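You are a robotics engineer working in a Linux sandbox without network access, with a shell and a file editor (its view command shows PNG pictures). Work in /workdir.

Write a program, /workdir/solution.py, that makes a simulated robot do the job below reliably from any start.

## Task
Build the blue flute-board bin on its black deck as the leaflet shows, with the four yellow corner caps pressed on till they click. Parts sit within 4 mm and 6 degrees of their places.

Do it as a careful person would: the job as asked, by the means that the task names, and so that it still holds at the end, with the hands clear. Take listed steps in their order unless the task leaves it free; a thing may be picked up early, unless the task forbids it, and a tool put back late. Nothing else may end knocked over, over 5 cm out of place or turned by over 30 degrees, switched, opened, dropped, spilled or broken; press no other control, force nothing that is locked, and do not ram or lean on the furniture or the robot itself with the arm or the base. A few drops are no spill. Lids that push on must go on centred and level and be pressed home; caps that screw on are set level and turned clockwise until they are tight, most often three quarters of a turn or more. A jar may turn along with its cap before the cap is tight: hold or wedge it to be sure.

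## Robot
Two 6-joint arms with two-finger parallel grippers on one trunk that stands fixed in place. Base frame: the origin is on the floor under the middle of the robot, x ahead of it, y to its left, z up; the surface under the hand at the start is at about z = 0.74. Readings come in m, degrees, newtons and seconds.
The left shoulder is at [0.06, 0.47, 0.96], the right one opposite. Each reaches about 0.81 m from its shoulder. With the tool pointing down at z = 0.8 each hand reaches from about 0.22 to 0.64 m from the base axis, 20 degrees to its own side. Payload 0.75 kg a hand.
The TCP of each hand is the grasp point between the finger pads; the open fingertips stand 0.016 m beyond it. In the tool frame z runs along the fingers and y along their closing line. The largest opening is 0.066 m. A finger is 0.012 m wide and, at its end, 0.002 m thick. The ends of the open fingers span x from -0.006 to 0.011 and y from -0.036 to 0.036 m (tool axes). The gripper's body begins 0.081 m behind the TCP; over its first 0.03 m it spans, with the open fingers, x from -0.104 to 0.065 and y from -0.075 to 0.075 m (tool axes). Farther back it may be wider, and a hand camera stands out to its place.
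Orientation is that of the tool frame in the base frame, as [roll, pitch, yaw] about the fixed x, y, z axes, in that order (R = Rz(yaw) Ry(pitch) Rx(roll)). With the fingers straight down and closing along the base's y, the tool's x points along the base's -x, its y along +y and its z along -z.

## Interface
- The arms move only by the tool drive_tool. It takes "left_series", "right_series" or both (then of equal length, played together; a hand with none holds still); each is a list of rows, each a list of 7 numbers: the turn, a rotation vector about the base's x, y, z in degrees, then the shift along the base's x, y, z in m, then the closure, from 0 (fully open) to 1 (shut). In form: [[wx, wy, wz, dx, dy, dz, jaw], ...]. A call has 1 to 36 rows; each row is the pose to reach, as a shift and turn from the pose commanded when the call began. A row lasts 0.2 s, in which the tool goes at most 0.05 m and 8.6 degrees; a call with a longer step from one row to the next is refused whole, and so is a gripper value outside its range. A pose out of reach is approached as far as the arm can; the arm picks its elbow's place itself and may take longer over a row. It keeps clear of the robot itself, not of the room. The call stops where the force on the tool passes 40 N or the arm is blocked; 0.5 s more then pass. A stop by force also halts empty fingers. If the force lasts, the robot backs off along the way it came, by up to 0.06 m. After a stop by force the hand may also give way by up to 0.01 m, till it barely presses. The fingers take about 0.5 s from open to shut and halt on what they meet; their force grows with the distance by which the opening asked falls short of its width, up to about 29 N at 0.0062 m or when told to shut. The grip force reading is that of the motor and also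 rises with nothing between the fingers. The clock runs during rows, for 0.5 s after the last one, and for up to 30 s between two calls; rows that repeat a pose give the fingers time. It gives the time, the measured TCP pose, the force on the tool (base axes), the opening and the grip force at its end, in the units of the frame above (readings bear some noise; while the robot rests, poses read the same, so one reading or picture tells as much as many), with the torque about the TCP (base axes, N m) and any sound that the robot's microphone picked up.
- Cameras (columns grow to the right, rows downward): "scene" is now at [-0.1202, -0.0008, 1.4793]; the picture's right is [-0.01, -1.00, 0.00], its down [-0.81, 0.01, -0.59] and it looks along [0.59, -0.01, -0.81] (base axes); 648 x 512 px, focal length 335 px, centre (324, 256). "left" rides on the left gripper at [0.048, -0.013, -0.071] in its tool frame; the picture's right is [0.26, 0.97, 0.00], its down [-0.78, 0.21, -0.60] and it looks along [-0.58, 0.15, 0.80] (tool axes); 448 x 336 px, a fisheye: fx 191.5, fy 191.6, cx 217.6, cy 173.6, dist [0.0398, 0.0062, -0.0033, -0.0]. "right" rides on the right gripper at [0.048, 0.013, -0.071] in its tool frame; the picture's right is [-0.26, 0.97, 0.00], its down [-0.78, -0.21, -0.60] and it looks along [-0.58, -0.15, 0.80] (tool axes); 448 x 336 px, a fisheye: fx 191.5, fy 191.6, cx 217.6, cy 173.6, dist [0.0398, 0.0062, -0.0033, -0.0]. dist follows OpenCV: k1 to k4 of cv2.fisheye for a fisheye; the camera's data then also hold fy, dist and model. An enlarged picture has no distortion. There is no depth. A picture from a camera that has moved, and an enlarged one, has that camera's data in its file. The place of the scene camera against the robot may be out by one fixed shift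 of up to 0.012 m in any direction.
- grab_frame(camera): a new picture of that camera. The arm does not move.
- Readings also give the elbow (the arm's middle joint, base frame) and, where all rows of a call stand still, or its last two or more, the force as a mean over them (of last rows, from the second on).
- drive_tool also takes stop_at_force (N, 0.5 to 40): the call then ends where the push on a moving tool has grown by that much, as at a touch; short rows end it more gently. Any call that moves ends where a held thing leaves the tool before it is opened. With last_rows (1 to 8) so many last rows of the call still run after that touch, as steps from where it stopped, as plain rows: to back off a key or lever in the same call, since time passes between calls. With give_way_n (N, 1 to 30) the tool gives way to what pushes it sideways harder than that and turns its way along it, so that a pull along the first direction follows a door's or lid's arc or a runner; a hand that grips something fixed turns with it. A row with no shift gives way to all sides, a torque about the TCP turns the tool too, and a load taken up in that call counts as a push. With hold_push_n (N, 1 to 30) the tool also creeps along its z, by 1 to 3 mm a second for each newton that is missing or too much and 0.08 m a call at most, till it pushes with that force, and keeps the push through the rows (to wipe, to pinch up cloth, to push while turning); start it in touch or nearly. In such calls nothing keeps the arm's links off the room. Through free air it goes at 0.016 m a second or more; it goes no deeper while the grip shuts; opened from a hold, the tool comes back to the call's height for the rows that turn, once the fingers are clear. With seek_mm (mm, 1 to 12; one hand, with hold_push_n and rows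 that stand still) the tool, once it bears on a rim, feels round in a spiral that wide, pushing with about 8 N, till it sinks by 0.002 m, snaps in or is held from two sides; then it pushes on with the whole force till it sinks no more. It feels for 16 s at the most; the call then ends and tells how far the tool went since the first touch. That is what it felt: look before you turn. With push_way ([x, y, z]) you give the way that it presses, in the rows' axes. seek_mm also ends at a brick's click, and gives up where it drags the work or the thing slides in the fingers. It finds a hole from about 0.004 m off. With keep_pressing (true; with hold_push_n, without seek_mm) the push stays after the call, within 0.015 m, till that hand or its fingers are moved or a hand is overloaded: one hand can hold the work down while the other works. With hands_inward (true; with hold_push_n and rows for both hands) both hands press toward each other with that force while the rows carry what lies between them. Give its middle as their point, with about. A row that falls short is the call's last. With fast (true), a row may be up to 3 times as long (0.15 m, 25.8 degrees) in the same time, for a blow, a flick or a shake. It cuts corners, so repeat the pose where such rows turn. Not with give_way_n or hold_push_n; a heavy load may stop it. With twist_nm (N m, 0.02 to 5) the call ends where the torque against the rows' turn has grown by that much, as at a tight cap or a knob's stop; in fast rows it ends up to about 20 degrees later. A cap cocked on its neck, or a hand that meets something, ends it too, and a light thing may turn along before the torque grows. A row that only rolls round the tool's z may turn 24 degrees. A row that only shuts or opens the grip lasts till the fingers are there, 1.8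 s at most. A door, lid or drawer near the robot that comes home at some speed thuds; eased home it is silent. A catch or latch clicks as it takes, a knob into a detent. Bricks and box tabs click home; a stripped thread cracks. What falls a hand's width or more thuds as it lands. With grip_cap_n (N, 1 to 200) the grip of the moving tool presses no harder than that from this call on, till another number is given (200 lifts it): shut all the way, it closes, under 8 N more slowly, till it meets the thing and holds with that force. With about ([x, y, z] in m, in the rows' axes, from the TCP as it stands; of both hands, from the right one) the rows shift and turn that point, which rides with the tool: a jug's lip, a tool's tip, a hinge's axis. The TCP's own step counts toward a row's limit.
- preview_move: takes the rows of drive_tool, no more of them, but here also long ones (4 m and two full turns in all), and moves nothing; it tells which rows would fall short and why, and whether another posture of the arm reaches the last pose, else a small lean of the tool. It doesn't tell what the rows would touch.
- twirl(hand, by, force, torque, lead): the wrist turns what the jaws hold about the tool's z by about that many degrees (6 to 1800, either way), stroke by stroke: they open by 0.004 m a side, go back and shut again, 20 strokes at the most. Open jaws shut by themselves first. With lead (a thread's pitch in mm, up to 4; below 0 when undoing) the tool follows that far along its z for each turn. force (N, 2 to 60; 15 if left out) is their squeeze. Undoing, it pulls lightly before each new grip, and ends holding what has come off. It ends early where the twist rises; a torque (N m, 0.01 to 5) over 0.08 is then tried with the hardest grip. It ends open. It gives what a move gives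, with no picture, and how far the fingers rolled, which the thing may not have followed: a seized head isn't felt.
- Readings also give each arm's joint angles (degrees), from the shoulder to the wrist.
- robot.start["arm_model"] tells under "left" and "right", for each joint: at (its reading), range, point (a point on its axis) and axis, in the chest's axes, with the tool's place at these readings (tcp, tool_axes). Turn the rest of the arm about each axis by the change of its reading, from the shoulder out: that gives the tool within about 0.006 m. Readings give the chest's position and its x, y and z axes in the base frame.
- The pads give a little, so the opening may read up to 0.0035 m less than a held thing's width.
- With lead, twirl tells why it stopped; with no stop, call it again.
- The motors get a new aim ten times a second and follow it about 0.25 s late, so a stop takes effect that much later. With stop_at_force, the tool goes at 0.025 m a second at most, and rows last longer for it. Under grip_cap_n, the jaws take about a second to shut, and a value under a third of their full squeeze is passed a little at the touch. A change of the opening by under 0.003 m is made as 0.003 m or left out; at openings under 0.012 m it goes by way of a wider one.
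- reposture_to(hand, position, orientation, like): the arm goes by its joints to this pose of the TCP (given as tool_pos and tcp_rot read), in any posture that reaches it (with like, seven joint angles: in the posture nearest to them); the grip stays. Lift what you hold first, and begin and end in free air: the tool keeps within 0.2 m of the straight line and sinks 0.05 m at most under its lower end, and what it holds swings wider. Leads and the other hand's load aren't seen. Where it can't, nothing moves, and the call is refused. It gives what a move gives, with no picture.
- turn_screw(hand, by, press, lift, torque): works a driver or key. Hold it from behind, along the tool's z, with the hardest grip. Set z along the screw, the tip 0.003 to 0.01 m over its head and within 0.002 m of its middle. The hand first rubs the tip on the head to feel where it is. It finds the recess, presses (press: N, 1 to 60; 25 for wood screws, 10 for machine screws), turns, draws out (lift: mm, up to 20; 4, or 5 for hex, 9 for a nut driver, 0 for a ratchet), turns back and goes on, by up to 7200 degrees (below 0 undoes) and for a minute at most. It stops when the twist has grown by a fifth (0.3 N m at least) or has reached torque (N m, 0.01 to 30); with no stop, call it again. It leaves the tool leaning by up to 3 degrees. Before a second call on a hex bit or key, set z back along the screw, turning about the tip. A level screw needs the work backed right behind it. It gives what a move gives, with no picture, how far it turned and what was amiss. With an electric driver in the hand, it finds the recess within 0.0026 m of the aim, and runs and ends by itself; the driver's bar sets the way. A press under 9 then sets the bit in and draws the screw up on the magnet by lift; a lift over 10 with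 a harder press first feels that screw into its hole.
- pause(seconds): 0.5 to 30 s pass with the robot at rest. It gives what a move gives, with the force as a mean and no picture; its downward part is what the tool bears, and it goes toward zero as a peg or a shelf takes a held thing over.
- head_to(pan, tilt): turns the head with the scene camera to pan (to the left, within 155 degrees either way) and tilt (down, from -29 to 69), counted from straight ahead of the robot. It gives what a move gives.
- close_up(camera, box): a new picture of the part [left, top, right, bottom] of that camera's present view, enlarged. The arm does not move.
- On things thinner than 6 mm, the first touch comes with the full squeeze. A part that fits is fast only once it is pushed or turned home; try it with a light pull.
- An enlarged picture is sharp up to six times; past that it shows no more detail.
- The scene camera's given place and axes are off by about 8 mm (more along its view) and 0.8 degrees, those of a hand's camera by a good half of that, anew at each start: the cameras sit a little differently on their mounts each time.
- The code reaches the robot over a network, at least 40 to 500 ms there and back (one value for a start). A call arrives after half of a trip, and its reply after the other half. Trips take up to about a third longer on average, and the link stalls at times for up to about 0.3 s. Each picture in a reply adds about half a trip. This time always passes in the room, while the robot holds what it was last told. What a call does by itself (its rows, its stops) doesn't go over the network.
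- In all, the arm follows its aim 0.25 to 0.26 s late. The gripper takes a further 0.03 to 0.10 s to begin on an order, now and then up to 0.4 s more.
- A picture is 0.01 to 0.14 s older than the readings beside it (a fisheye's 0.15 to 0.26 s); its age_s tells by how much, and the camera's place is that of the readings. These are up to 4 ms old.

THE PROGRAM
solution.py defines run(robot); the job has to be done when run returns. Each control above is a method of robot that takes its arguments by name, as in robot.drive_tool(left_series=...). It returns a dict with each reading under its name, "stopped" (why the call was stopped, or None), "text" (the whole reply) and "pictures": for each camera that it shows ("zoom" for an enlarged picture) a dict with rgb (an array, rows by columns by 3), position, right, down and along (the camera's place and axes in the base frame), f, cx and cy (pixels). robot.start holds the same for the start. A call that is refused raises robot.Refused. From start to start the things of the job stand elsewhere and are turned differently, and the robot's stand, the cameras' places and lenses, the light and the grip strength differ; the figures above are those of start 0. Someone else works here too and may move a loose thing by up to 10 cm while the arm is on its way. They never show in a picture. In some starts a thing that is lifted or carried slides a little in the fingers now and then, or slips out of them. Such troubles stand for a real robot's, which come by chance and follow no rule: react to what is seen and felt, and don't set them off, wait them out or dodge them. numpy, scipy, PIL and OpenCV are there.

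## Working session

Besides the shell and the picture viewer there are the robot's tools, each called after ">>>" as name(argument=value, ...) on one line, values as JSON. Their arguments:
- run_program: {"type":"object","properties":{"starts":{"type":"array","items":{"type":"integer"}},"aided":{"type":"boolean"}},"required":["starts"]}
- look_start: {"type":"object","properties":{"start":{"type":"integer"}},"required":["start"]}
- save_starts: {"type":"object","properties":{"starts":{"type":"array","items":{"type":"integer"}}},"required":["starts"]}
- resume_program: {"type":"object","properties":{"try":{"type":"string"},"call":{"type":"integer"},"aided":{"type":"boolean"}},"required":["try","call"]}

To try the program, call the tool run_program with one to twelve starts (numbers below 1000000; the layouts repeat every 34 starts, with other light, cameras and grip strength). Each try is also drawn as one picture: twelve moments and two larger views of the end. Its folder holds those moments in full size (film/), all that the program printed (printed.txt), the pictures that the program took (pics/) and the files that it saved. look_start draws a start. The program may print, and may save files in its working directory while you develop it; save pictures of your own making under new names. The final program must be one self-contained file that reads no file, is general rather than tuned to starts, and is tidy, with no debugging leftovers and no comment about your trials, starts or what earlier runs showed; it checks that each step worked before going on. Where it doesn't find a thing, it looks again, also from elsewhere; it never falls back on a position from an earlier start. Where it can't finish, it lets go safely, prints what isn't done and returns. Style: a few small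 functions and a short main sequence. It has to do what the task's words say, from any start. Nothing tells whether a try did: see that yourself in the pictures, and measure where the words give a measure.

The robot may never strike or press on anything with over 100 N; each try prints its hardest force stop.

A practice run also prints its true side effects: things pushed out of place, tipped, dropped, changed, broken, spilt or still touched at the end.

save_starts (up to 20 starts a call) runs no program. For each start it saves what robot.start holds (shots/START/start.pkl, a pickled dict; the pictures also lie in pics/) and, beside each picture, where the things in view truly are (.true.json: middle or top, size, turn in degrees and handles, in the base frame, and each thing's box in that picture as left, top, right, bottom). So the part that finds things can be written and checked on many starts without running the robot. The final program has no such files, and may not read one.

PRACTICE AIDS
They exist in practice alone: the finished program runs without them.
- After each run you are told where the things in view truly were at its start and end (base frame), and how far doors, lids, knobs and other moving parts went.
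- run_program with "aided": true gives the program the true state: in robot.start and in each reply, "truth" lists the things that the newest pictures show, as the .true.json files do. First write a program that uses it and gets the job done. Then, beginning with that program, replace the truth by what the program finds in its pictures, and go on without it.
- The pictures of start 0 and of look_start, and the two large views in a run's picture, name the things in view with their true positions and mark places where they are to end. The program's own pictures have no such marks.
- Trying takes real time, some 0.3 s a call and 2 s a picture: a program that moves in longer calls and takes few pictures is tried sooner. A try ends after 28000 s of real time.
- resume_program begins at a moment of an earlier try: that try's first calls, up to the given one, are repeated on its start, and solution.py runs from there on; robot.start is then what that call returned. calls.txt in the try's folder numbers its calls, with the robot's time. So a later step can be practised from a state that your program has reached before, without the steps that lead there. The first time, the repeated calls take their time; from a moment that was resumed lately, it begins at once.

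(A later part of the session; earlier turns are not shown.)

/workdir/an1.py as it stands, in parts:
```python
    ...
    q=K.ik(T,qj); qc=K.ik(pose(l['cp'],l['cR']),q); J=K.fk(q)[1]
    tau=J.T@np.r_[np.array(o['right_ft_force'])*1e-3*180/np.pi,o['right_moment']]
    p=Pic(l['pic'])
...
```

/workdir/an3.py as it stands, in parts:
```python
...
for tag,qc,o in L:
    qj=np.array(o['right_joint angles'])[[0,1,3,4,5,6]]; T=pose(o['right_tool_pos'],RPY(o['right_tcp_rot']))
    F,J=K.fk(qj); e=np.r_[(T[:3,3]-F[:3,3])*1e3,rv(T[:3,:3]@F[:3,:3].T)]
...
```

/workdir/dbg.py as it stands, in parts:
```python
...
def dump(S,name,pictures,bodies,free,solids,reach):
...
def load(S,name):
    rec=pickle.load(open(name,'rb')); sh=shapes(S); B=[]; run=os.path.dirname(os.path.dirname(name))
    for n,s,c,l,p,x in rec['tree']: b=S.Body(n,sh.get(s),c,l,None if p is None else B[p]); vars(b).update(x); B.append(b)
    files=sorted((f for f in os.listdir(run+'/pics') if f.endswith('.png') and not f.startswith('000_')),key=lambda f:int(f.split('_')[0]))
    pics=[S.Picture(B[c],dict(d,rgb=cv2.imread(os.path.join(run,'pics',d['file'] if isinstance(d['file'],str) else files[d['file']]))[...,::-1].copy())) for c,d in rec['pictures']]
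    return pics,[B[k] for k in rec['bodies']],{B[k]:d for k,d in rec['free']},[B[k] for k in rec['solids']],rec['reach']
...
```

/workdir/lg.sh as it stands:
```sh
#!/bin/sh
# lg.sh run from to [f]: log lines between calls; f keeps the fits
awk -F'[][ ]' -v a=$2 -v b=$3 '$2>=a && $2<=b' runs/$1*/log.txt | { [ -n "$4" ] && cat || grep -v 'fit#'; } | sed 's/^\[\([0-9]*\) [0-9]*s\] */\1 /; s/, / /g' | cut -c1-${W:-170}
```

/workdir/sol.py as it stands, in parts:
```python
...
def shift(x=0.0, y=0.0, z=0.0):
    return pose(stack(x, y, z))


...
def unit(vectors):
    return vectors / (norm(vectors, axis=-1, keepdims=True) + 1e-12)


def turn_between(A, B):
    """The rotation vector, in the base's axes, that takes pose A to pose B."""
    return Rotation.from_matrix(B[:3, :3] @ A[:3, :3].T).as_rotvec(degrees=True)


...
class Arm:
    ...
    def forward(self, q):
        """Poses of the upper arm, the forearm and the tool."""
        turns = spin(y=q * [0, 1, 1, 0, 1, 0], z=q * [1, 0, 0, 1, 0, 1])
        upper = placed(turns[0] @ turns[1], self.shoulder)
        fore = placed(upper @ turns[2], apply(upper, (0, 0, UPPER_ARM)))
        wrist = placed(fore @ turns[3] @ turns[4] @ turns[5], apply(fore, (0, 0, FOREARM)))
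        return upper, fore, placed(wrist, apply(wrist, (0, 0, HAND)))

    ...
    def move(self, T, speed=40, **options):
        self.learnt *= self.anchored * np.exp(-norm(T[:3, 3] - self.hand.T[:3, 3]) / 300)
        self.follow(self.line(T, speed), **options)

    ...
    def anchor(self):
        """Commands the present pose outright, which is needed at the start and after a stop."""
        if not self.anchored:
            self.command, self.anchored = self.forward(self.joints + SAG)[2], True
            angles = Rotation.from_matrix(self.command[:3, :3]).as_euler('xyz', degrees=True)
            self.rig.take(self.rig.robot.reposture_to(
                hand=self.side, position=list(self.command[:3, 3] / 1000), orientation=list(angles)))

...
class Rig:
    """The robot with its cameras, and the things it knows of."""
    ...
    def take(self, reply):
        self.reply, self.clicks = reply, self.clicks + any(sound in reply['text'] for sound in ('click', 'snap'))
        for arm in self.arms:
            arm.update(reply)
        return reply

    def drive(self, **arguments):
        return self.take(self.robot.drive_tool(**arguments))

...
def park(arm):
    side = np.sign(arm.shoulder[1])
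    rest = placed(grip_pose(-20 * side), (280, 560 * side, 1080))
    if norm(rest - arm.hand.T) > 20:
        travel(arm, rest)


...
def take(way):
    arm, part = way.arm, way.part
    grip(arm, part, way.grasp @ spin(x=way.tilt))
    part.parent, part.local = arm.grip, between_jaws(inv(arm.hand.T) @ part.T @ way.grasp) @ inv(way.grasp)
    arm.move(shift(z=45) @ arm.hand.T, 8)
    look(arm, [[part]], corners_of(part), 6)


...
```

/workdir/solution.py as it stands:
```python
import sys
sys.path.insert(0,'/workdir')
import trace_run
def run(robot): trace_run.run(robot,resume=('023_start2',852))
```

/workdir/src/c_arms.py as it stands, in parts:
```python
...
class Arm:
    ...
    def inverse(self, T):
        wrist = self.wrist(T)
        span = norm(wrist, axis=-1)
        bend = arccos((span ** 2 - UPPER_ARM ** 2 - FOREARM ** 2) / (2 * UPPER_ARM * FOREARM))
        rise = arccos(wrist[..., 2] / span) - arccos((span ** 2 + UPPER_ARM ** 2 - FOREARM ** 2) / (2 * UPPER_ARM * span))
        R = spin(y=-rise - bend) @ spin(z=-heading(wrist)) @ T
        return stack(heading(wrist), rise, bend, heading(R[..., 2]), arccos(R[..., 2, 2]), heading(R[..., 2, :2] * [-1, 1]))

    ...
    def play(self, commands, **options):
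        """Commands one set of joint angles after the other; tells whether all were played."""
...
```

```bash
cd /workdir && cp sol.py v/sol_024.py && cat > ex2.py <<'EOF'
import numpy as np,pickle,sol as S
def run(robot):
    rig=S.Rig(robot); arm=rig.right; arm.anchor(); L=[]; rng=np.random.default_rng(0)
    def rec(tag):
        r=rig.reply; L.append(dict(tag=tag,cmd=arm.command.copy(),read=arm.reading.copy(),q=r['right_joint angles'],F=r['right_ft_force'],M=r['right_moment'],t=r['t'],text=r['text']))
    for base in ([66,45,45,-27,54,57],[62,50,28,2,75,9]):
        T=arm.forward(np.array(base,float))[2]; print(T[:3,3]); arm.move(T); rec('go')
        for k in range(12):
            arm.learnt*=0; arm.move(S.shift(*rng.normal(0,1,2),20)@T,15); rec('up')
            arm.learnt*=0; arm.move(S.shift(*rng.normal(0,1,2),4)@T,2); rec('down')
            if k%3==0: rig.take(robot.pause(seconds=1)); rec('pause')
            if k%3==1: rig.drive(right_series=[[0]*7]*3); rec('still')
            if k%3==2:
                a=S.Rotation.from_matrix(arm.command[:3,:3]).as_euler('xyz',degrees=True)
                rig.take(robot.reposture_to(hand='right',position=list(arm.command[:3,3]/1000),orientation=list(a))); rec('repost')
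            arm.learnt*=0; arm.move(S.shift(*rng.normal(0,1,2),-8)@T,2); rec('down2')
    pickle.dump((L,arm.shoulder),open('ex2.pkl','wb'))
EOF
printf "import sys\nsys.path.insert(0,'/workdir')\nfrom ex2 import run\n" > solution.py
```

```text
(no output)
```

>>> run_program(starts=[2], aided=true)

```text
start 2: the program crashed; ended at 57 s after 17 calls; force stops 7, the hardest at 40 N; side effects: none; picture: runs/025_start2/film.png
truly, at the start (base frame, m): bin deck middle [0.449, 0.019, 0.754], turned 85.0 degrees; grooved corner post middle [0.48, -0.224, 0.806], turned -119.0 degrees; grooved corner post middle [0.454, -0.272, 0.806], turned -29.0 degrees; grooved corner post middle [0.427, -0.32, 0.806], turned -119.0 degrees; grooved corner post middle [0.4, -0.368, 0.806], turned -29.0 degrees; long bin wall middle [0.485, 0.31, 0.791], turned -58.0 degrees; edge channel middle [0.621, -0.188, 0.748], turned -91.0 degrees; long bin wall middle [0.527, 0.337, 0.791], turned -58.0 degrees; edge channel middle [0.241, -0.347, 0.748], turned 97.0 degrees; short bin wall middle [0.358, 0.23, 0.793], turned -58.0 degrees; short bin wall middle [0.401, 0.256, 0.793], turned -58.0 degrees; short bin wall middle [0.443, 0.283, 0.793], turned -58.0 degrees; corner cap middle [0.548, -0.147, 0.748], turned -173.0 degrees; corner cap middle [0.225, -0.071, 0.748], turned -163.0 degrees; corner cap middle [0.289, -0.131, 0.748], turned 161.0 degrees; corner cap middle [0.37, -0.141, 0.748], turned -24.0 degrees
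truly, at the end (base frame, m): bin deck middle [0.449, 0.019, 0.754], turned 85.0 degrees; grooved corner post middle [0.48, -0.224, 0.806], turned -119.0 degrees; grooved corner post middle [0.454, -0.272, 0.806], turned -29.0 degrees; grooved corner post middle [0.427, -0.32, 0.806], turned -119.0 degrees; grooved corner post middle [0.4, -0.368, 0.806], turned -29.0 degrees; long bin wall middle [0.485, 0.31, 0.791], turned -58.0 degrees; edge channel middle [0.621, -0.188, 0.748], turned -91.0 degrees; long bin wall middle [0.527, 0.337, 0.791], turned -58.0 degrees; edge channel middle [0.241, -0.347, 0.748], turned 97.0 degrees; short bin wall middle [0.358, 0.23, 0.793], turned -58.0 degrees; short bin wall middle [0.401, 0.256, 0.793], turned -58.0 degrees; short bin wall middle [0.443, 0.283, 0.793], turned -58.0 degrees; corner cap middle [0.548, -0.147, 0.748], turned -173.0 degrees; corner cap middle [0.225, -0.071, 0.748], turned -163.0 degrees; corner cap middle [0.289, -0.131, 0.748], turned 161.0 degrees; corner cap middle [0.37, -0.141, 0.748], turned -24.0 degrees
[ 384.81985563   79.00224215 1032.28162148]
Traceback (most recent call last):
  File "/workdir/ex2.py", line 15, in run
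    rig.take(robot.reposture_to(hand='right',position=list(arm.command[:3,3]/1000),orientation=list(a))); rec('repost')
             ~~~~~~~~~~~~~~~~~~^^^^^^^^^^^^^^^^^^^^^^^^^^^^^^^^^^^^^^^^^^^^^^^^^^^^^^^^^^^^^^^^^^^^^^^^
Refused: it found no way there; nothing moved
```

```bash
cd /workdir && sed -i 's/arm=rig.right; arm.anchor();/arm=rig.right; rig.left.anchor(); S.park(rig.left); arm.anchor();/' ex2.py
```

```text
(no output)
```

>>> run_program(starts=[2], aided=true)

```text
start 2: the program ran to its end; ended at 173 s after 102 calls; force stops 0; side effects: none; picture: runs/026_start2/film.png
truly, at the start (base frame, m): bin deck middle [0.449, 0.019, 0.754], turned 85.0 degrees; grooved corner post middle [0.48, -0.224, 0.806], turned -119.0 degrees; grooved corner post middle [0.454, -0.272, 0.806], turned -29.0 degrees; grooved corner post middle [0.427, -0.32, 0.806], turned -119.0 degrees; grooved corner post middle [0.4, -0.368, 0.806], turned -29.0 degrees; long bin wall middle [0.485, 0.31, 0.791], turned -58.0 degrees; edge channel middle [0.621, -0.188, 0.748], turned -91.0 degrees; long bin wall middle [0.527, 0.337, 0.791], turned -58.0 degrees; edge channel middle [0.241, -0.347, 0.748], turned 97.0 degrees; short bin wall middle [0.358, 0.23, 0.793], turned -58.0 degrees; short bin wall middle [0.401, 0.256, 0.793], turned -58.0 degrees; short bin wall middle [0.443, 0.283, 0.793], turned -58.0 degrees; corner cap middle [0.548, -0.147, 0.748], turned -173.0 degrees; corner cap middle [0.225, -0.071, 0.748], turned -163.0 degrees; corner cap middle [0.289, -0.131, 0.748], turned 161.0 degrees; corner cap middle [0.37, -0.141, 0.748], turned -24.0 degrees
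truly, at the end (base frame, m): bin deck middle [0.449, 0.019, 0.754], turned 85.0 degrees; grooved corner post middle [0.48, -0.224, 0.806], turned -119.0 degrees; grooved corner post middle [0.454, -0.272, 0.806], turned -29.0 degrees; grooved corner post middle [0.427, -0.32, 0.806], turned -119.0 degrees; grooved corner post middle [0.4, -0.368, 0.806], turned -29.0 degrees; long bin wall middle [0.485, 0.31, 0.791], turned -58.0 degrees; edge channel middle [0.621, -0.188, 0.748], turned -91.0 degrees; long bin wall middle [0.527, 0.337, 0.791], turned -58.0 degrees; edge channel middle [0.241, -0.347, 0.748], turned 97.0 degrees; short bin wall middle [0.358, 0.23, 0.793], turned -58.0 degrees; short bin wall middle [0.401, 0.256, 0.793], turned -58.0 degrees; short bin wall middle [0.443, 0.283, 0.793], turned -58.0 degrees; corner cap middle [0.548, -0.147, 0.748], turned -173.0 degrees; corner cap middle [0.225, -0.071, 0.748], turned -163.0 degrees; corner cap middle [0.289, -0.131, 0.748], turned 161.0 degrees; corner cap middle [0.37, -0.141, 0.748], turned -24.0 degrees
[ 384.81985563   79.00224215 1032.28162148]
[ 344.44821343   79.12063468 1041.11889426]
```

```bash
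cd /workdir && cat > an6.py <<'EOF'
import pickle,numpy as np,sol as S,dbg,glob
L,sh=pickle.load(open(sorted(glob.glob('runs/*/ex2.pkl'))[-1],'rb')); A=S.Arm.__new__(S.Arm); A.shoulder=sh
for r in L:
    q=np.delete(r['q'],2); qi=A.inverse(r['read']); c=A.inverse(r['cmd'])
    T=A.forward(q)[2]; J=np.array([np.r_[(A.forward(q+d)[2]-T)[:3,3]/1000,np.radians(S.turn_between(T,A.forward(q+d)[2]))] for d in np.eye(6)*.01])/np.radians(.01)
    tau=J@np.r_[r['F'],r['M']]
    print('%-6s'%r['tag'],q[1:3],'q-inv',(q-qi)[[1,2,4]].round(1),'lead',(c-q).round(1),'tau',tau.round(1),'resid',(c-q+tau/S.STIFFNESS)[[1,2,4]].round(1))
EOF
python an6.py | tr -s ' ' | awk 'NR<=22 || (NR>49 && NR<72)'
```

```text
go [33.8 56.3] q-inv [-11.2 11.3 0.1] lead [ 0.2 10.9 -12. -0.7 -0.6 0.2] tau [-1.4 0.3 4.6 0.4 3.8 0.1] resid [ 10.9 -11.1 1.3]
up [33.8 52.9] q-inv [-11.2 11.2 0. ] lead [ 0.3 11.1 -12.7 -0.3 0.4 -0.2] tau [-1.4 1.7 5.5 0.5 3.8 0. ] resid [ 11.4 -11.7 2.3]
down [34.2 55.2] q-inv [-11.2 11.3 -0. ] lead [ 0. 10.6 -11.2 -0.1 -0.3 -0.2] tau [ 0.2 -2.6 -3. -0.4 -1.2 0. ] resid [ 10.1 -11.8 -0.9]
pause [34.2 55.2] q-inv [-11.2 11.1 0.1] lead [ 0. 10.6 -11.2 0. -0.3 -0.2] tau [-0.3 -1.7 -2.1 -0.4 -0.9 0. ] resid [ 10.3 -11.6 -0.7]
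down2 [33.8 57.1] q-inv [-11.3 11.2 -0. ] lead [ -0.1 8.4 -10.7 -0.6 -0.7 0.5] tau [ 2. -0.3 -4.9 -0.2 -3.7 0. ] resid [ 8.4 -11.7 -2.5]
up [34.5 51.4] q-inv [-11.2 11. 0.1] lead [ -0.1 10.8 -11.9 -0.1 0.1 0. ] tau [-1.4 1.1 5.3 0.3 4. -0. ] resid [ 11. -10.9 2. ]
down [33.3 56. ] q-inv [-11.3 11.4 -0.1] lead [ 0.1 8.5 -11.2 -0.3 -0.5 0.4] tau [ 1.2 0.2 -4.9 -0.4 -3.9 0. ] resid [ 8.5 -12.1 -2.5]
still [33.3 56. ] q-inv [-11.3 11.3 -0.1] lead [ 0.1 8.5 -11.2 -0.3 -0.5 0.4] tau [ 1.4 0.7 -4.1 -0.1 -3.5 0. ] resid [ 8.6 -12. -2.3]
down2 [34. 57.4] q-inv [-11.2 11.3 -0. ] lead [ -0.1 10.7 -10.9 0. -0.6 0. ] tau [-0.1 -2.3 -2.5 -0.4 -0.9 0. ] resid [ 10.2 -11.4 -1.1]
up [33.6 52.7] q-inv [-11.3 11.2 0.1] lead [ 0.2 8.4 -12. -0.3 0. 0.1] tau [-0.1 3.8 3. 0.5 0.8 0. ] resid [ 9.2 -11.4 0.4]
down [33.3 55.6] q-inv [-11.2 11.3 -0. ] lead [ -0. 8.6 -10.9 -0.3 -0.7 0.3] tau [ 1.1 -0.1 -4.3 -0.3 -3.3 0. ] resid [ 8.6 -11.7 -2.3]
repost [33.2 55.6] q-inv [-11.3 11.3 -0. ] lead [ -0. 8.7 -10.9 -0.3 -0.7 0.3] tau [ 1.4 -0.2 -4.3 -0.2 -3.3 0.1] resid [ 8.6 -11.7 -2.3]
down2 [33.9 57.9] q-inv [-11.2 11.2 -0. ] lead [ -0.1 10.7 -11.3 -0.4 -0.4 0. ] tau [ 0.4 -2.1 -2.8 -0.4 -1.3 -0. ] resid [ 10.3 -11.8 -1. ]
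up [34.5 51.5] q-inv [-11.3 11.4 -0.1] lead [ -0. 10.7 -11.9 -0.1 -0.1 -0.1] tau [-1.5 0.7 5.3 0.3 4.1 -0. ] resid [ 10.8 -10.9 2. ]
down [34.3 53.8] q-inv [-11.2 11.1 0.1] lead [ 0.1 8.2 -10.2 -0.5 -1.2 0.5] tau [ 0.9 0.1 -4.5 -0.3 -3.6 0. ] resid [ 8.2 -11.1 -3. ]
pause [34.2 53.9] q-inv [-11.2 11.1 0.1] lead [ 0.1 8.3 -10.3 -0.5 -1.2 0.5] tau [ 1.3 0.7 -3.9 -0.1 -3.3 0. ] resid [ 8.4 -11. -2.8]
down2 [33.7 57.5] q-inv [-11.3 11.4 -0.1] lead [ 0. 8.5 -11.1 -0.7 -0.4 0.5] tau [ 2.1 0.2 -4.9 -0.1 -3.9 0. ] resid [ 8.6 -12. -2.3]
up [34.1 52.4] q-inv [-11.2 11.1 0.1] lead [ 0.1 10.9 -12.5 0.1 0.2 -0.3] tau [-1.8 1.1 5.2 0.2 3.8 0. ] resid [ 11.1 -11.5 2.1]
down [33.5 55.5] q-inv [-11.3 11.3 -0. ] lead [ 0.3 8.4 -10.8 -0.7 -0.7 0.8] tau [ 1.5 0.7 -4.5 -0.2 -3.8 -0. ] resid [ 8.5 -11.7 -2.6]
still [33.5 55.6] q-inv [-11.2 11.1 0.2] lead [ 0.3 8.4 -10.9 -0.7 -0.7 0.8] tau [ 0.5 0.8 -2.8 -0.2 -2.5 0. ] resid [ 8.5 -11.4 -1.9]
down2 [34. 57.6] q-inv [-11.2 11.1 0. ] lead [ -0. 10.7 -11.2 -0.2 -0.4 0.2] tau [ 0.3 -2.7 -3. -0.4 -1.2 0. ] resid [ 10.2 -11.8 -1. ]
up [33.4 53.3] q-inv [-11.2 11.1 0. ] lead [ -0.1 8.8 -12.9 -0. 0.6 -0.2] tau [-0.2 3.6 3. 0.4 0.8 0. ] resid [ 9.5 -12.3 1. ]
go [38.4 40. ] q-inv [-11.2 11.1 0.2] lead [ -0.2 11.1 -12.7 0.1 0.3 -0.4] tau [ 0.2 1.8 5.9 -0.1 4.8 0. ] resid [ 11.5 -11.6 2.7]
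up [40.6 32.6] q-inv [-11.1 11. 0.2] lead [ -0.2 11.4 -13.5 0. 1.1 -0.2] tau [0.9 1.8 5.7 0.3 5.1 0. ] resid [ 11.8 -12.4 3.6]
down [39.4 36.7] q-inv [-11.3 11.2 -0. ] lead [ -0.1 7.9 -10. 0.1 -1.2 -0.3] tau [ 0.1 -1. -5.9 0. -5.4 -0. ] resid [ 7.7 -11.1 -3.9]
pause [39.4 36.8] q-inv [-11.2 11.2 0. ] lead [ -0.1 7.9 -10.1 0.1 -1.2 -0.3] tau [-0. -0.7 -5.2 -0. -4.9 0. ] resid [ 7.8 -11.1 -3.6]
down2 [38.3 41.3] q-inv [-11.3 11.2 0.2] lead [ 0.2 8.4 -11.1 -0.1 -0.4 0.3] tau [-0.5 -1.1 -6. -0. -5.2 0. ] resid [ 8.2 -12.2 -3. ]
up [42.1 29.7] q-inv [-11.2 11.3 -0.1] lead [ 0.1 11. -12.6 -0.2 0.4 0.4] tau [ 0. 1.7 5.4 -0.1 5. -0. ] resid [ 11.3 -11.5 3. ]
down [39.1 37.5] q-inv [-11.2 11.2 0. ] lead [ -0.2 8.2 -10.6 0.1 -0.7 0. ] tau [-0.1 -1.3 -6.1 -0. -5.4 0. ] resid [ 7.9 -11.8 -3.4]
still [39.1 37.5] q-inv [-11.2 11.2 0. ] lead [ -0.2 8.2 -10.6 0.1 -0.7 0. ] tau [-0.4 -0.8 -5.5 -0.1 -5. 0. ] resid [ 8. -11.7 -3.2]
down2 [37.8 42.1] q-inv [-11.3 11.3 -0. ] lead [ 0. 8.3 -10.8 -0.4 -0.6 0.3] tau [-0.3 -0.5 -5.7 -0.1 -5.2 0. ] resid [ 8.2 -11.9 -3.2]
up [40.9 31.7] q-inv [-11.1 11. 0.2] lead [ 0.2 11.2 -12.7 -0.2 0.2 0.5] tau [ 0.2 2.2 5.9 0. 5.1 -0. ] resid [ 11.6 -11.6 2.7]
down [39.6 36.4] q-inv [-11.2 11.1 0.2] lead [ -0.1 8.4 -10.9 0.1 -0.7 0.1] tau [-0.1 -1.2 -5.2 -0. -4.6 -0. ] resid [ 8.2 -11.9 -3. ]
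repost [39.6 36.4] q-inv [-11.2 11.1 0.2] lead [ -0.1 8.4 -10.9 0.1 -0.7 0.1] tau [ 0.2 -0.6 -4.7 0.1 -4.4 -0. ] resid [ 8.3 -11.9 -3. ]
down2 [38.9 40.2] q-inv [-11.2 11.3 -0. ] lead [ 0.2 8. -10.4 -0.2 -0.9 -0.3] tau [-0.6 -1.2 -6.1 -0.1 -5.3 0. ] resid [ 7.8 -11.6 -3.5]
up [42.4 28.9] q-inv [-11.2 11. 0.1] lead [ 0.1 10.4 -11.2 0. -0.5 0.3] tau [ 0.1 2.1 5.4 0. 4.9 -0. ] resid [ 10.8 -10.1 1.9]
down [38.6 38.5] q-inv [-11.3 11.4 -0.1] lead [ -0.1 8.5 -11.4 0.2 -0.1 -0. ] tau [ 0.3 -1.1 -5.4 0.1 -4.8 0. ] resid [ 8.3 -12.4 -2.5]
pause [38.6 38.5] q-inv [-11.3 11.4 -0.1] lead [ -0.1 8.5 -11.4 0.2 -0.1 -0. ] tau [-0.5 -0.6 -4.6 -0.1 -4.2 0. ] resid [ 8.4 -12.2 -2.2]
down2 [38.1 41.9] q-inv [-11.2 11.1 0. ] lead [ -0.1 8.8 -12. 0.2 0.3 -0. ] tau [-0.3 -1.1 -6.2 -0.1 -5.3 -0. ] resid [ 8.6 -13.2 -2.3]
up [40.3 33.2] q-inv [-11.1 11.1 0.2] lead [ -0.2 11.5 -13.8 0. 0.8 -0.1] tau [ 0.8 2.2 5.8 0.1 5. -0. ] resid [ 12. -12.7 3.3]
down [38.4 38.9] q-inv [-11.1 11. 0.2] lead [ 0.3 8.3 -11. -0.4 -0.5 0.1] tau [ 0.1 -0.8 -6. 0.1 -5.4 0. ] resid [ 8.2 -12.2 -3.2]
still [38.3 39. ] q-inv [-11.2 11.1 0.2] lead [ 0.3 8.4 -11.1 -0.4 -0.5 0.1] tau [-0.2 -0.5 -5.2 -0.1 -4.9 -0. ] resid [ 8.3 -12.1 -2.9]
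down2 [38.5 41.4] q-inv [-11.2 11.1 0.1] lead [ 0. 11. -11.6 -0.1 -0.1 0.2] tau [-0.3 -2.5 -2.7 -0.1 -1.2 -0. ] resid [ 10.5 -12.1 -0.7]
up [41.3 30.9] q-inv [-11.2 11.2 0. ] lead [ -0.1 10.2 -10.9 0.2 -0.7 0. ] tau [ 1.1 2.5 6. 0.2 5.2 -0. ] resid [10.7 -9.8 1.8]
```

```bash
cd /workdir && cat > ex2.py <<'EOF'
import numpy as np,pickle,sol as S
def run(robot):
    rig=S.Rig(robot); arm=rig.right; rig.left.anchor(); S.park(rig.left); arm.anchor(); L=[]; rng=np.random.default_rng(0)
    def rec(tag):
        r=rig.reply; L.append(dict(tag=tag,cmd=arm.command.copy(),read=arm.reading.copy(),q=r['right_joint angles'],F=r['right_ft_force'],M=r['right_moment'],t=r['t'],text=r['text']))
    base=np.array([60,45,48,-20,60,40.]); T=arm.forward(base)[2]; arm.move(T)
    for tag,dq in (('down',[0,.02,.04,0,-.06,0]),('up',[0,-.02,-.04,0,.06,0]),('out',[0,.05,-.1,0,.05,0]),('pan',[.04,0,0,0,0,0]),('roll',[0,0,0,0,0,.15])):
        dq=np.array(dq); q=arm.inverse(arm.command); arm.play([q+dq*k for k in range(10,81,10)]); q=q+80*dq; rec(tag+'0')
        for k in range(1,21): arm.play([q+dq*k]); rec(tag)
    pickle.dump((L,arm.shoulder),open('ex2.pkl','wb'))
EOF
cat > an6.py <<'EOF'
import pickle,numpy as np,sol as S,dbg,glob
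L,sh=pickle.load(open(sorted(glob.glob('runs/*/ex2.pkl'))[-1],'rb')); A=S.Arm.__new__(S.Arm); A.shoulder=sh; out={}
for r in L:
    if r['tag'].endswith('0'): r0=r; continue
    dc=(r['cmd']-r0['cmd'])[:3,3]; dr=(r['read']-r0['read'])[:3,3]
    if r['tag']=='roll': dc=S.turn_between(r0['cmd'],r['cmd']); dr=S.turn_between(r0['read'],r['read'])
    out.setdefault(r['tag'],[]).append('%.1f:%.1f(%.0f)'%(S.norm(dc),dr@S.unit(dc),np.array(r['F'])@S.unit(dc)))
for k,v in out.items(): print(k,' '.join(v))
EOF
```

```text
(no output)
```

>>> run_program(starts=[2], aided=true)

```text
start 2: the program ran to its end; ended at 118 s after 110 calls; force stops 0; side effects: none; picture: runs/027_start2/film.png
truly, at the start (base frame, m): bin deck middle [0.449, 0.019, 0.754], turned 85.0 degrees; grooved corner post middle [0.48, -0.224, 0.806], turned -119.0 degrees; grooved corner post middle [0.454, -0.272, 0.806], turned -29.0 degrees; grooved corner post middle [0.427, -0.32, 0.806], turned -119.0 degrees; grooved corner post middle [0.4, -0.368, 0.806], turned -29.0 degrees; long bin wall middle [0.485, 0.31, 0.791], turned -58.0 degrees; edge channel middle [0.621, -0.188, 0.748], turned -91.0 degrees; long bin wall middle [0.527, 0.337, 0.791], turned -58.0 degrees; edge channel middle [0.241, -0.347, 0.748], turned 97.0 degrees; short bin wall middle [0.358, 0.23, 0.793], turned -58.0 degrees; short bin wall middle [0.401, 0.256, 0.793], turned -58.0 degrees; short bin wall middle [0.443, 0.283, 0.793], turned -58.0 degrees; corner cap middle [0.548, -0.147, 0.748], turned -173.0 degrees; corner cap middle [0.225, -0.071, 0.748], turned -163.0 degrees; corner cap middle [0.289, -0.131, 0.748], turned 161.0 degrees; corner cap middle [0.37, -0.141, 0.748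], turned -24.0 degrees
truly, at the end (base frame, m): bin deck middle [0.449, 0.019, 0.754], turned 85.0 degrees; grooved corner post middle [0.48, -0.224, 0.806], turned -119.0 degrees; grooved corner post middle [0.454, -0.272, 0.806], turned -29.0 degrees; grooved corner post middle [0.427, -0.32, 0.806], turned -119.0 degrees; grooved corner post middle [0.4, -0.368, 0.806], turned -29.0 degrees; long bin wall middle [0.485, 0.31, 0.791], turned -58.0 degrees; edge channel middle [0.621, -0.188, 0.748], turned -91.0 degrees; long bin wall middle [0.527, 0.337, 0.791], turned -58.0 degrees; edge channel middle [0.241, -0.347, 0.748], turned 97.0 degrees; short bin wall middle [0.358, 0.23, 0.793], turned -58.0 degrees; short bin wall middle [0.401, 0.256, 0.793], turned -58.0 degrees; short bin wall middle [0.443, 0.283, 0.793], turned -58.0 degrees; corner cap middle [0.548, -0.147, 0.748], turned -173.0 degrees; corner cap middle [0.225, -0.071, 0.748], turned -163.0 degrees; corner cap middle [0.289, -0.131, 0.748], turned 161.0 degrees; corner cap middle [0.37, -0.141, 0.748], turned -24.0 degrees
```

```bash
cd /workdir && python an6.py
```

```text
down 0.4:0.5(-4) 0.8:2.9(-3) 1.2:3.1(-3) 1.6:3.6(-2) 2.0:3.9(-3) 2.4:4.1(-3) 2.8:4.6(-4) 3.2:4.9(-3) 3.6:5.1(-4) 4.0:5.4(-4) 4.4:5.5(-4) 4.8:5.8(-4) 5.2:6.5(-3) 5.6:8.2(-2) 6.0:8.3(-3) 6.4:8.6(-2) 6.8:8.8(-3) 7.2:9.1(-4) 7.6:9.4(-4) 8.0:9.8(-3)
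up 0.4:1.2(-6) 0.8:1.7(-3) 1.2:1.8(-4) 1.6:2.2(-3) 2.0:2.9(-3) 2.4:3.2(-3) 2.8:3.1(-3) 3.2:3.3(-4) 3.6:3.6(-3) 4.0:3.8(-4) 4.4:4.2(-4) 4.9:4.5(-4) 5.3:4.9(-4) 5.7:5.3(-3) 6.1:5.6(-4) 6.5:8.9(-3) 6.9:9.4(-3) 7.3:10.0(-3) 7.7:10.3(-4) 8.1:10.5(-4)
out 0.2:0.2(-20) 0.3:0.1(-22) 0.5:0.4(-21) 0.7:0.5(-19) 0.9:0.7(-22) 1.0:1.1(-23) 1.2:1.3(-12) 1.4:1.3(-19) 1.5:1.6(-17) 1.7:2.3(-21) 1.9:2.5(-21) 2.0:2.7(-19) 2.2:2.9(-18) 2.4:3.0(-15) 2.5:2.8(-18) 2.7:3.0(-17) 2.9:2.9(-22) 3.0:2.9(-23) 3.2:4.7(9) 3.4:4.7(7)
pan 0.4:1.4(-3) 0.9:1.4(-2) 1.3:2.4(-2) 1.8:3.0(-3) 2.2:3.2(-2) 2.6:3.6(1) 3.1:3.7(-0) 3.5:3.8(-1) 4.0:3.8(-0) 4.4:3.9(-1) 4.8:4.4(-1) 5.3:4.5(0) 5.7:5.7(0) 6.2:5.7(-1) 6.6:6.5(-2) 7.0:7.0(0) 7.5:7.7(-2) 7.9:8.1(0) 8.4:8.4(0) 8.8:8.6(1)
roll 0.1:0.0(0) 0.3:0.0(3) 0.4:0.0(2) 0.6:0.4(-4) 0.7:0.4(-3) 0.9:0.4(-2) 1.1:1.1(-1) 1.2:1.1(-1) 1.3:1.2(2) 1.5:1.2(2) 1.7:1.2(-1) 1.8:1.3(-2) 1.9:1.7(-3) 2.1:1.7(-0) 2.2:1.7(-1) 2.4:2.3(1) 2.5:2.3(-1) 2.7:2.4(3) 2.8:2.3(2) 3.0:2.7(-2)
```

```bash
cd /workdir && cat > an7.py <<'EOF'
import pickle,numpy as np,sol as S,dbg,glob,sys
L,sh=pickle.load(open(sorted(glob.glob('runs/*/ex2.pkl'))[-1],'rb')); A=S.Arm.__new__(S.Arm); A.shoulder=sh; out={}
for r in L:
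    if r['tag'].rstrip('0') not in sys.argv[1:]: continue
    if r['tag'].endswith('0'): r0=r; print(r['tag'])
    q=A.inverse(r['read']); c=A.inverse(r['cmd']); T=A.forward(q)[2]
    J=np.array([np.r_[(A.forward(q+d)[2]-T)[:3,3]/1000,np.radians(S.turn_between(T,A.forward(q+d)[2]))] for d in np.eye(6)*.01])/np.radians(.01)
    tau=J@np.r_[r['F'],r['M']]; k=[0,1,2,4]
    print('dq',np.delete(np.array(r['q'])-r0['q'],2)[k].round(1),'dc',(c-A.inverse(r0['cmd']))[k].round(2),'lead',(c-q)[k].round(1),'tau',tau[k].round(1))
EOF
python an7.py down out | tr -s ' '
```

```text
down0
dq [0. 0. 0. 0.] dc [0. 0. 0. 0.] lead [-0.2 -0.3 -0.2 -0.1] tau [ 0.6 -2.2 -2.2 -0.8]
dq [0. 0. 0. 0.] dc [ 0. 0.02 0.04 -0.06] lead [-0.2 -0.3 -0.3 -0.1] tau [ 0.8 -2.4 -2.1 -0.8]
dq [-0.1 0.2 0. -0.1] dc [ 0. 0.04 0.08 -0.12] lead [-0.1 -0.4 -0.2 -0.1] tau [-0. -1.7 -0.9 -0.1]
dq [-0.1 0.2 0. -0.1] dc [ 0. 0.06 0.12 -0.18] lead [-0.1 -0.4 -0.2 -0.2] tau [-0.1 -2. -1. 0. ]
dq [-0.1 0.2 0.1 -0.1] dc [ 0. 0.08 0.16 -0.24] lead [-0.1 -0.5 -0.1 -0.3] tau [-0. -0.8 0.1 0.4]
dq [-0.1 0.3 0.1 -0.1] dc [ 0. 0.1 0.2 -0.3] lead [-0.1 -0.5 -0.1 -0.3] tau [-0.1 -1.7 -0.4 0.4]
dq [-0.1 0.3 0.1 -0.1] dc [ 0. 0.12 0.24 -0.36] lead [-0.1 -0.5 -0.1 -0.3] tau [-0.3 -1.6 -0.4 0.4]
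dq [-0.1 0.3 0.1 -0.2] dc [ 0. 0.14 0.28 -0.42] lead [-0.1 -0.5 -0. -0.4] tau [ 0.3 -2.2 -1.7 -0.4]
dq [-0.1 0.3 0.1 -0.2] dc [ 0. 0.16 0.32 -0.48] lead [-0.1 -0.5 -0. -0.4] tau [ 0.2 -2.1 -1.7 -0.5]
dq [-0.1 0.3 0.2 -0.2] dc [ 0. 0.18 0.36 -0.54] lead [-0.1 -0.5 0. -0.4] tau [-0.3 -2.1 -1.4 -0.2]
dq [-0.1 0.4 0.2 -0.3] dc [ 0. 0.2 0.4 -0.6] lead [-0.1 -0.5 0.1 -0.5] tau [-0.2 -2.2 -1.6 -0.3]
dq [-0.1 0.4 0.2 -0.3] dc [ 0. 0.22 0.44 -0.66] lead [-0.1 -0.5 0.1 -0.5] tau [ 0.2 -2.1 -1.5 -0.3]
dq [-0.1 0.4 0.3 -0.4] dc [ 0. 0.24 0.48 -0.72] lead [-0.1 -0.5 0.1 -0.5] tau [ 0.2 -2.6 -1.8 -0.3]
dq [-0.1 0.4 0.3 -0.4] dc [ 0. 0.26 0.52 -0.78] lead [-0.1 -0.5 0. -0.5] tau [-0.1 -1.8 -1.4 -0.3]
dq [-0.1 0.6 0.3 -0.5] dc [ 0. 0.28 0.56 -0.84] lead [-0.1 -0.6 0. -0.5] tau [-0.3 -0.4 1.6 1.6]
dq [-0.1 0.6 0.3 -0.5] dc [ 0. 0.3 0.6 -0.9] lead [-0.1 -0.7 0.1 -0.6] tau [-0.4 -1. 0.2 0.8]
dq [-0.1 0.6 0.3 -0.5] dc [ 0. 0.32 0.64 -0.96] lead [-0.1 -0.6 0.1 -0.6] tau [-1.1 -0.6 0.8 1.1]
dq [-0.1 0.7 0.3 -1. ] dc [ 0. 0.34 0.68 -1.02] lead [-0.1 -0.7 0.2 -0.2] tau [ 0.7 -2. -2.4 -1.1]
dq [-0.1 0.7 0.4 -1. ] dc [ 0. 0.36 0.72 -1.08] lead [-0.1 -0.7 0.2 -0.2] tau [ 0.4 -2.7 -2.6 -1. ]
dq [-0.1 0.7 0.4 -1.1] dc [ 0. 0.38 0.76 -1.14] lead [-0.1 -0.6 0.1 -0.1] tau [ 0.1 -2.6 -2. -0.5]
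dq [-0.1 0.7 0.4 -1.1] dc [ 0. 0.4 0.8 -1.2] lead [-0.1 -0.6 0.2 -0.2] tau [ 0.4 -2. -1.5 -0.3]
out0
dq [0. 0. 0. 0.] dc [0. 0. 0. 0.] lead [-0. -0.8 -0.1 -0.5] tau [-1.2 2.1 5.3 4.1]
dq [ 0. 0.1 -0.1 0.1] dc [ 0. 0.05 -0.1 0.05] lead [-0. -0.8 -0.1 -0.5] tau [-1.2 2.1 5. 3.8]
dq [ 0. 0.1 -0.2 0.1] dc [-0. 0.1 -0.2 0.1] lead [-0. -0.8 -0.2 -0.4] tau [-1.6 2.3 5.3 4.1]
dq [ 0. 0.2 -0.3 0.2] dc [ 0. 0.15 -0.3 0.15] lead [ 0. -0.8 -0.2 -0.5] tau [-1.9 2. 5. 3.9]
dq [ 0. 0.2 -0.3 0.2] dc [ 0. 0.2 -0.4 0.2] lead [-0. -0.8 -0.2 -0.5] tau [-1.4 2. 4.7 3.6]
dq [ 0. 0.3 -0.5 0.3] dc [ 0. 0.25 -0.5 0.25] lead [-0. -0.7 -0.2 -0.5] tau [-1.1 2.2 5.3 4.1]
dq [ 0. 0.4 -0.8 0.4] dc [ 0. 0.3 -0.6 0.3] lead [ 0. -0.8 -0.1 -0.5] tau [-1.9 2.9 5.8 4.3]
dq [ 0. 0.4 -0.8 0.4] dc [ 0. 0.35 -0.7 0.35] lead [ 0. -0.8 -0.1 -0.5] tau [-0.5 1.1 2.8 2.1]
dq [ 0. 0.4 -0.9 0.4] dc [ 0. 0.4 -0.8 0.4] lead [ 0. -0.7 -0.2 -0.4] tau [-1.3 2.3 4.8 3.6]
dq [ 0. 0.5 -0.9 0.4] dc [ 0. 0.45 -0.9 0.45] lead [ 0. -0.8 -0.2 -0.4] tau [-1.3 1.3 3.9 3.2]
dq [ 0. 0.7 -1.4 0.7] dc [ 0. 0.5 -1. 0.5] lead [ 0. -0.9 0.1 -0.6] tau [-1.3 2.2 5.2 4. ]
dq [ 0. 0.7 -1.5 0.7] dc [ 0. 0.55 -1.1 0.55] lead [ 0. -0.9 0.2 -0.6] tau [-0.6 1.9 4.8 3.8]
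dq [ 0. 0.8 -1.5 0.7] dc [ 0. 0.6 -1.2 0.6] lead [ 0. -0.9 0.2 -0.6] tau [-0.6 1.9 4.5 3.5]
dq [ 0. 0.8 -1.6 0.7] dc [ 0. 0.65 -1.3 0.65] lead [ 0. -0.8 -0.1 -0.4] tau [-1.2 1.5 4.1 3.3]
dq [ 0. 0.8 -1.6 0.7] dc [ 0. 0.7 -1.4 0.7] lead [ 0. -0.8 -0.1 -0.3] tau [-1.2 0.9 3.3 2.8]
dq [ 0. 0.8 -1.6 0.8] dc [ 0. 0.75 -1.5 0.75] lead [ 0. -0.8 -0. -0.5] tau [-1.5 2.2 4.5 3.4]
dq [ 0. 0.8 -1.7 0.8] dc [ 0. 0.8 -1.6 0.8] lead [ 0. -0.8 -0. -0.5] tau [-0.9 2.1 4.2 3.1]
dq [ 0. 0.8 -1.7 0.9] dc [ 0. 0.85 -1.7 0.85] lead [ 0. -0.7 -0.2 -0.4] tau [-1.3 2.6 5.5 4.2]
dq [ 0. 1.1 -2.2 1.3] dc [-0. 0.9 -1.8 0.9] lead [ 0. -0.9 0.2 -0.9] tau [-1.2 2.6 5.6 4.4]
dq [ 0. 1.1 -2.2 0.8] dc [ 0. 0.95 -1.9 0.95] lead [ 0. -0.9 0.1 -0.2] tau [-0.3 -2.2 -2.8 -1.6]
dq [ 0. 1.2 -2.1 0.7] dc [ 0. 1. -2. 1.] lead [ 0. -0.9 -0.1 -0.1] tau [ 0.5 -2. -2.3 -1.2]
```

```bash
cd /workdir && W=200 ./lg.sh 024_start2 1011 1300 | tr -s ' ' | grep -v "J moved" ; W=200 ./lg.sh 024_start2 1011 1300 | tr -s ' ' | grep -B3 "press" | grep -v "^--" | grep "J m" | cut -c1-150 | head -24
```

```text
1011 offset [0.9 0.9 14.4 -0.2 -0.1 -0.2] grip [0.9 -1.4 0.6] lean [-0.2 0.0] Fz 3.9
1015 offset [0.0 0.5 5.9 0.4 0.3 0.4] grip [0.9 -1.4 0.5] lean [-0.4 0.8] Fz 1.7
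1017 press 10 sank 4.8 F [-8.6 -15.5 6.3] opening 29.1
1020 offset [0.1 -0.4 1.6 -0.3 0.3 0.4] grip [0.9 -1.3 0.5] lean [0.7 -0.8] Fz -1.6
1021 says ['heard: snap']
1022 press 18 sank 1.4 F [4.6 9.4 20.5] opening 29.1
1025 offset [0.1 0.1 0.5 0.8 0.3 0.5] grip [1.2 -1.7 -1.1] lean [0.4 -1.7] Fz 3.3
1031 SURVEY
1034 TAKE left cap (298,-133,19) lean 20 head -71 tilt 0 cost 1.2
1061 INSERT cap (-100,-70,-120) joints [-42 46 67 22 53 -46]
1067 offset [-5.6 1.7 35.7 1.1 -0.3 -0.0] grip [0.5 -0.3 -0.0] lean [0.1 -0.1] Fz -1.5
1072 offset [1.0 -0.8 12.9 -0.1 -0.2 0.5] grip [0.5 -0.4 -0.1] lean [0.1 -0.1] Fz 3.8
1077 offset [0.4 -0.6 13.7 -0.3 -0.1 0.2] grip [0.5 -0.4 -0.1] lean [0.1 -0.0] Fz 3.8
1081 offset [0.0 -0.6 2.3 -0.2 -0.1 0.4] grip [0.5 -0.3 -0.0] lean [0.1 -0.6] Fz 4.5
1083 press 10 sank 1.1 F [2.2 -2.4 13.3] opening 28.8
1086 offset [-0.0 -0.1 1.0 0.2 -0.1 0.2] grip [0.6 -0.4 -0.1] lean [0.2 -0.1] Fz -2.5
1087 says ['heard: snap']
1088 press 18 sank 2.2 F [7.4 -5.9 19.5] opening 28.8
1091 offset [0.0 -0.1 0.3 -0.5 0.1 0.4] grip [0.5 -1.1 -1.2] lean [0.2 0.9] Fz -1.8
1097 SURVEY
1100 TAKE left cap (235,-72,19) lean 30 head -161 tilt 0 cost 2.5
1127 INSERT cap (-100,70,-60) joints [-43 66 33 11 52 -9]
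1134 offset [2.8 -3.9 29.9 0.5 -1.3 -1.4] grip [0.1 -1.3 -0.1] lean [0.4 -0.4] Fz -5.8
1139 offset [-0.3 0.4 13.2 0.1 -0.1 0.4] grip [0.1 -1.2 -0.1] lean [0.3 -0.3] Fz 3.1
1143 offset [-1.7 -0.8 2.7 -0.2 -0.4 0.4] grip [0.2 -1.3 -0.1] lean [0.2 -1.2] Fz 3.3
1145 press 10 sank 2.9 F [-9.3 8.9 9.0] opening 29.1
1148 offset [-0.0 -0.4 1.3 -0.6 -1.3 0.4] grip [0.2 -1.2 -0.1] lean [1.2 0.0] Fz -0.9
1149 says ['heard: snap']
1150 press 18 sank 2.1 F [10.7 -9.9 19.7] opening 29.1
1153 offset [0.3 0.1 0.6 -0.2 1.1 0.3] grip [0.5 -1.9 -2.7] lean [1.7 0.2] Fz -0.2
1159 SURVEY
1016 J moved [ 0. 0.01 0.85 -0.1 0.16 0.05] lead [-0. 0.29 0.69 0.08 -0.39 -0.15] learnt [-0.25 0.63 -0.53 0.96] F [ -8.6 -15.5 6.3]
1017 J moved [-0.03 0.05 -0.12 -0.04 -0.23 0.06] lead [ 0.04 -2.04 0.37 0.11 -0.44 -0.16] learnt [-0.25 0.63 -0.53 0.96] F [-3.1 -5.6 -1.6]
1021 J moved [ 0.04 -0.19 0.68 0.04 -0.19 -0.07] lead [-0.04 1.42 1.37 -0.1 0.06 -0.03] learnt [-0.25 0.63 -0.53 0.96] F [ 4.6 9.4 20.5]
1022 J moved [-0.04 -0.08 0.09 0.07 -0.23 0.03] lead [ 0.04 -1.91 0.16 -0.01 -0.44 -0.13] learnt [-0.25 0.63 -0.53 0.96] F [ 8.7 16.9 3.3]
1082 J moved [-0.01 0. 0.23 -0.28 -0.07 0.12] lead [ 0.02 0.79 0.32 -0.22 0.32 -0.22] learnt [ 0.14 -0.18 0.03 -0.03] F [ 2.2 -2.4 13.3]
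1083 J moved [-0.04 -0.02 -0.06 0.05 0.12 0.05] lead [ 0.04 -1.33 -0.5 -0.11 -0.15 -0.15] learnt [ 0.14 -0.18 0.03 -0.03] F [-3.1 2.2 -2.5]
1087 J moved [ 0. 0.02 0.4 -0. -0.18 -0.28] lead [ 0. 1.61 0.67 -0.72 0.61 0.18] learnt [ 0.14 -0.18 0.03 -0.03] F [ 7.4 -5.9 19.5]
1088 J moved [-0. -0.02 -0.01 -0.06 -0.04 0.23] lead [ 0.01 -1.33 -0.55 0.01 0.01 -0.33] learnt [ 0.14 -0.18 0.03 -0.03] F [-3.4 4.8 -1.8]
1144 J moved [ 0.02 -0.02 0.53 -0.41 0.14 0.18] lead [-0.03 0.79 0.13 0.05 0.38 -0.27] learnt [ 0.29 0.01 -0.19 -0.04] F [-9.3 8.9 9. ]
1145 J moved [-0.02 -0.03 -0.18 -0.05 0.3 0.06] lead [ 0.01 -1.43 -0.19 -0.01 -0.46 -0.15] learnt [ 0.29 0.01 -0.19 -0.04] F [-5.1 4.7 -0.9]
1149 J moved [ 0.03 -0.02 0.4 -0.32 -0.18 -0.25] lead [-0.04 1.82 0.87 -0.16 1.06 0.16] learnt [ 0.29 0.01 -0.19 -0.04] F [10.7 -9.9 19.7]
1150 J moved [-0. 0.04 -0.13 -0.07 0.07 0.14] lead [-0.01 -1.49 -0.23 0.01 -0.24 -0.23] learnt [ 0.29 0.01 -0.19 -0.04] F [ 1.6 -2.6 -0.2]
```

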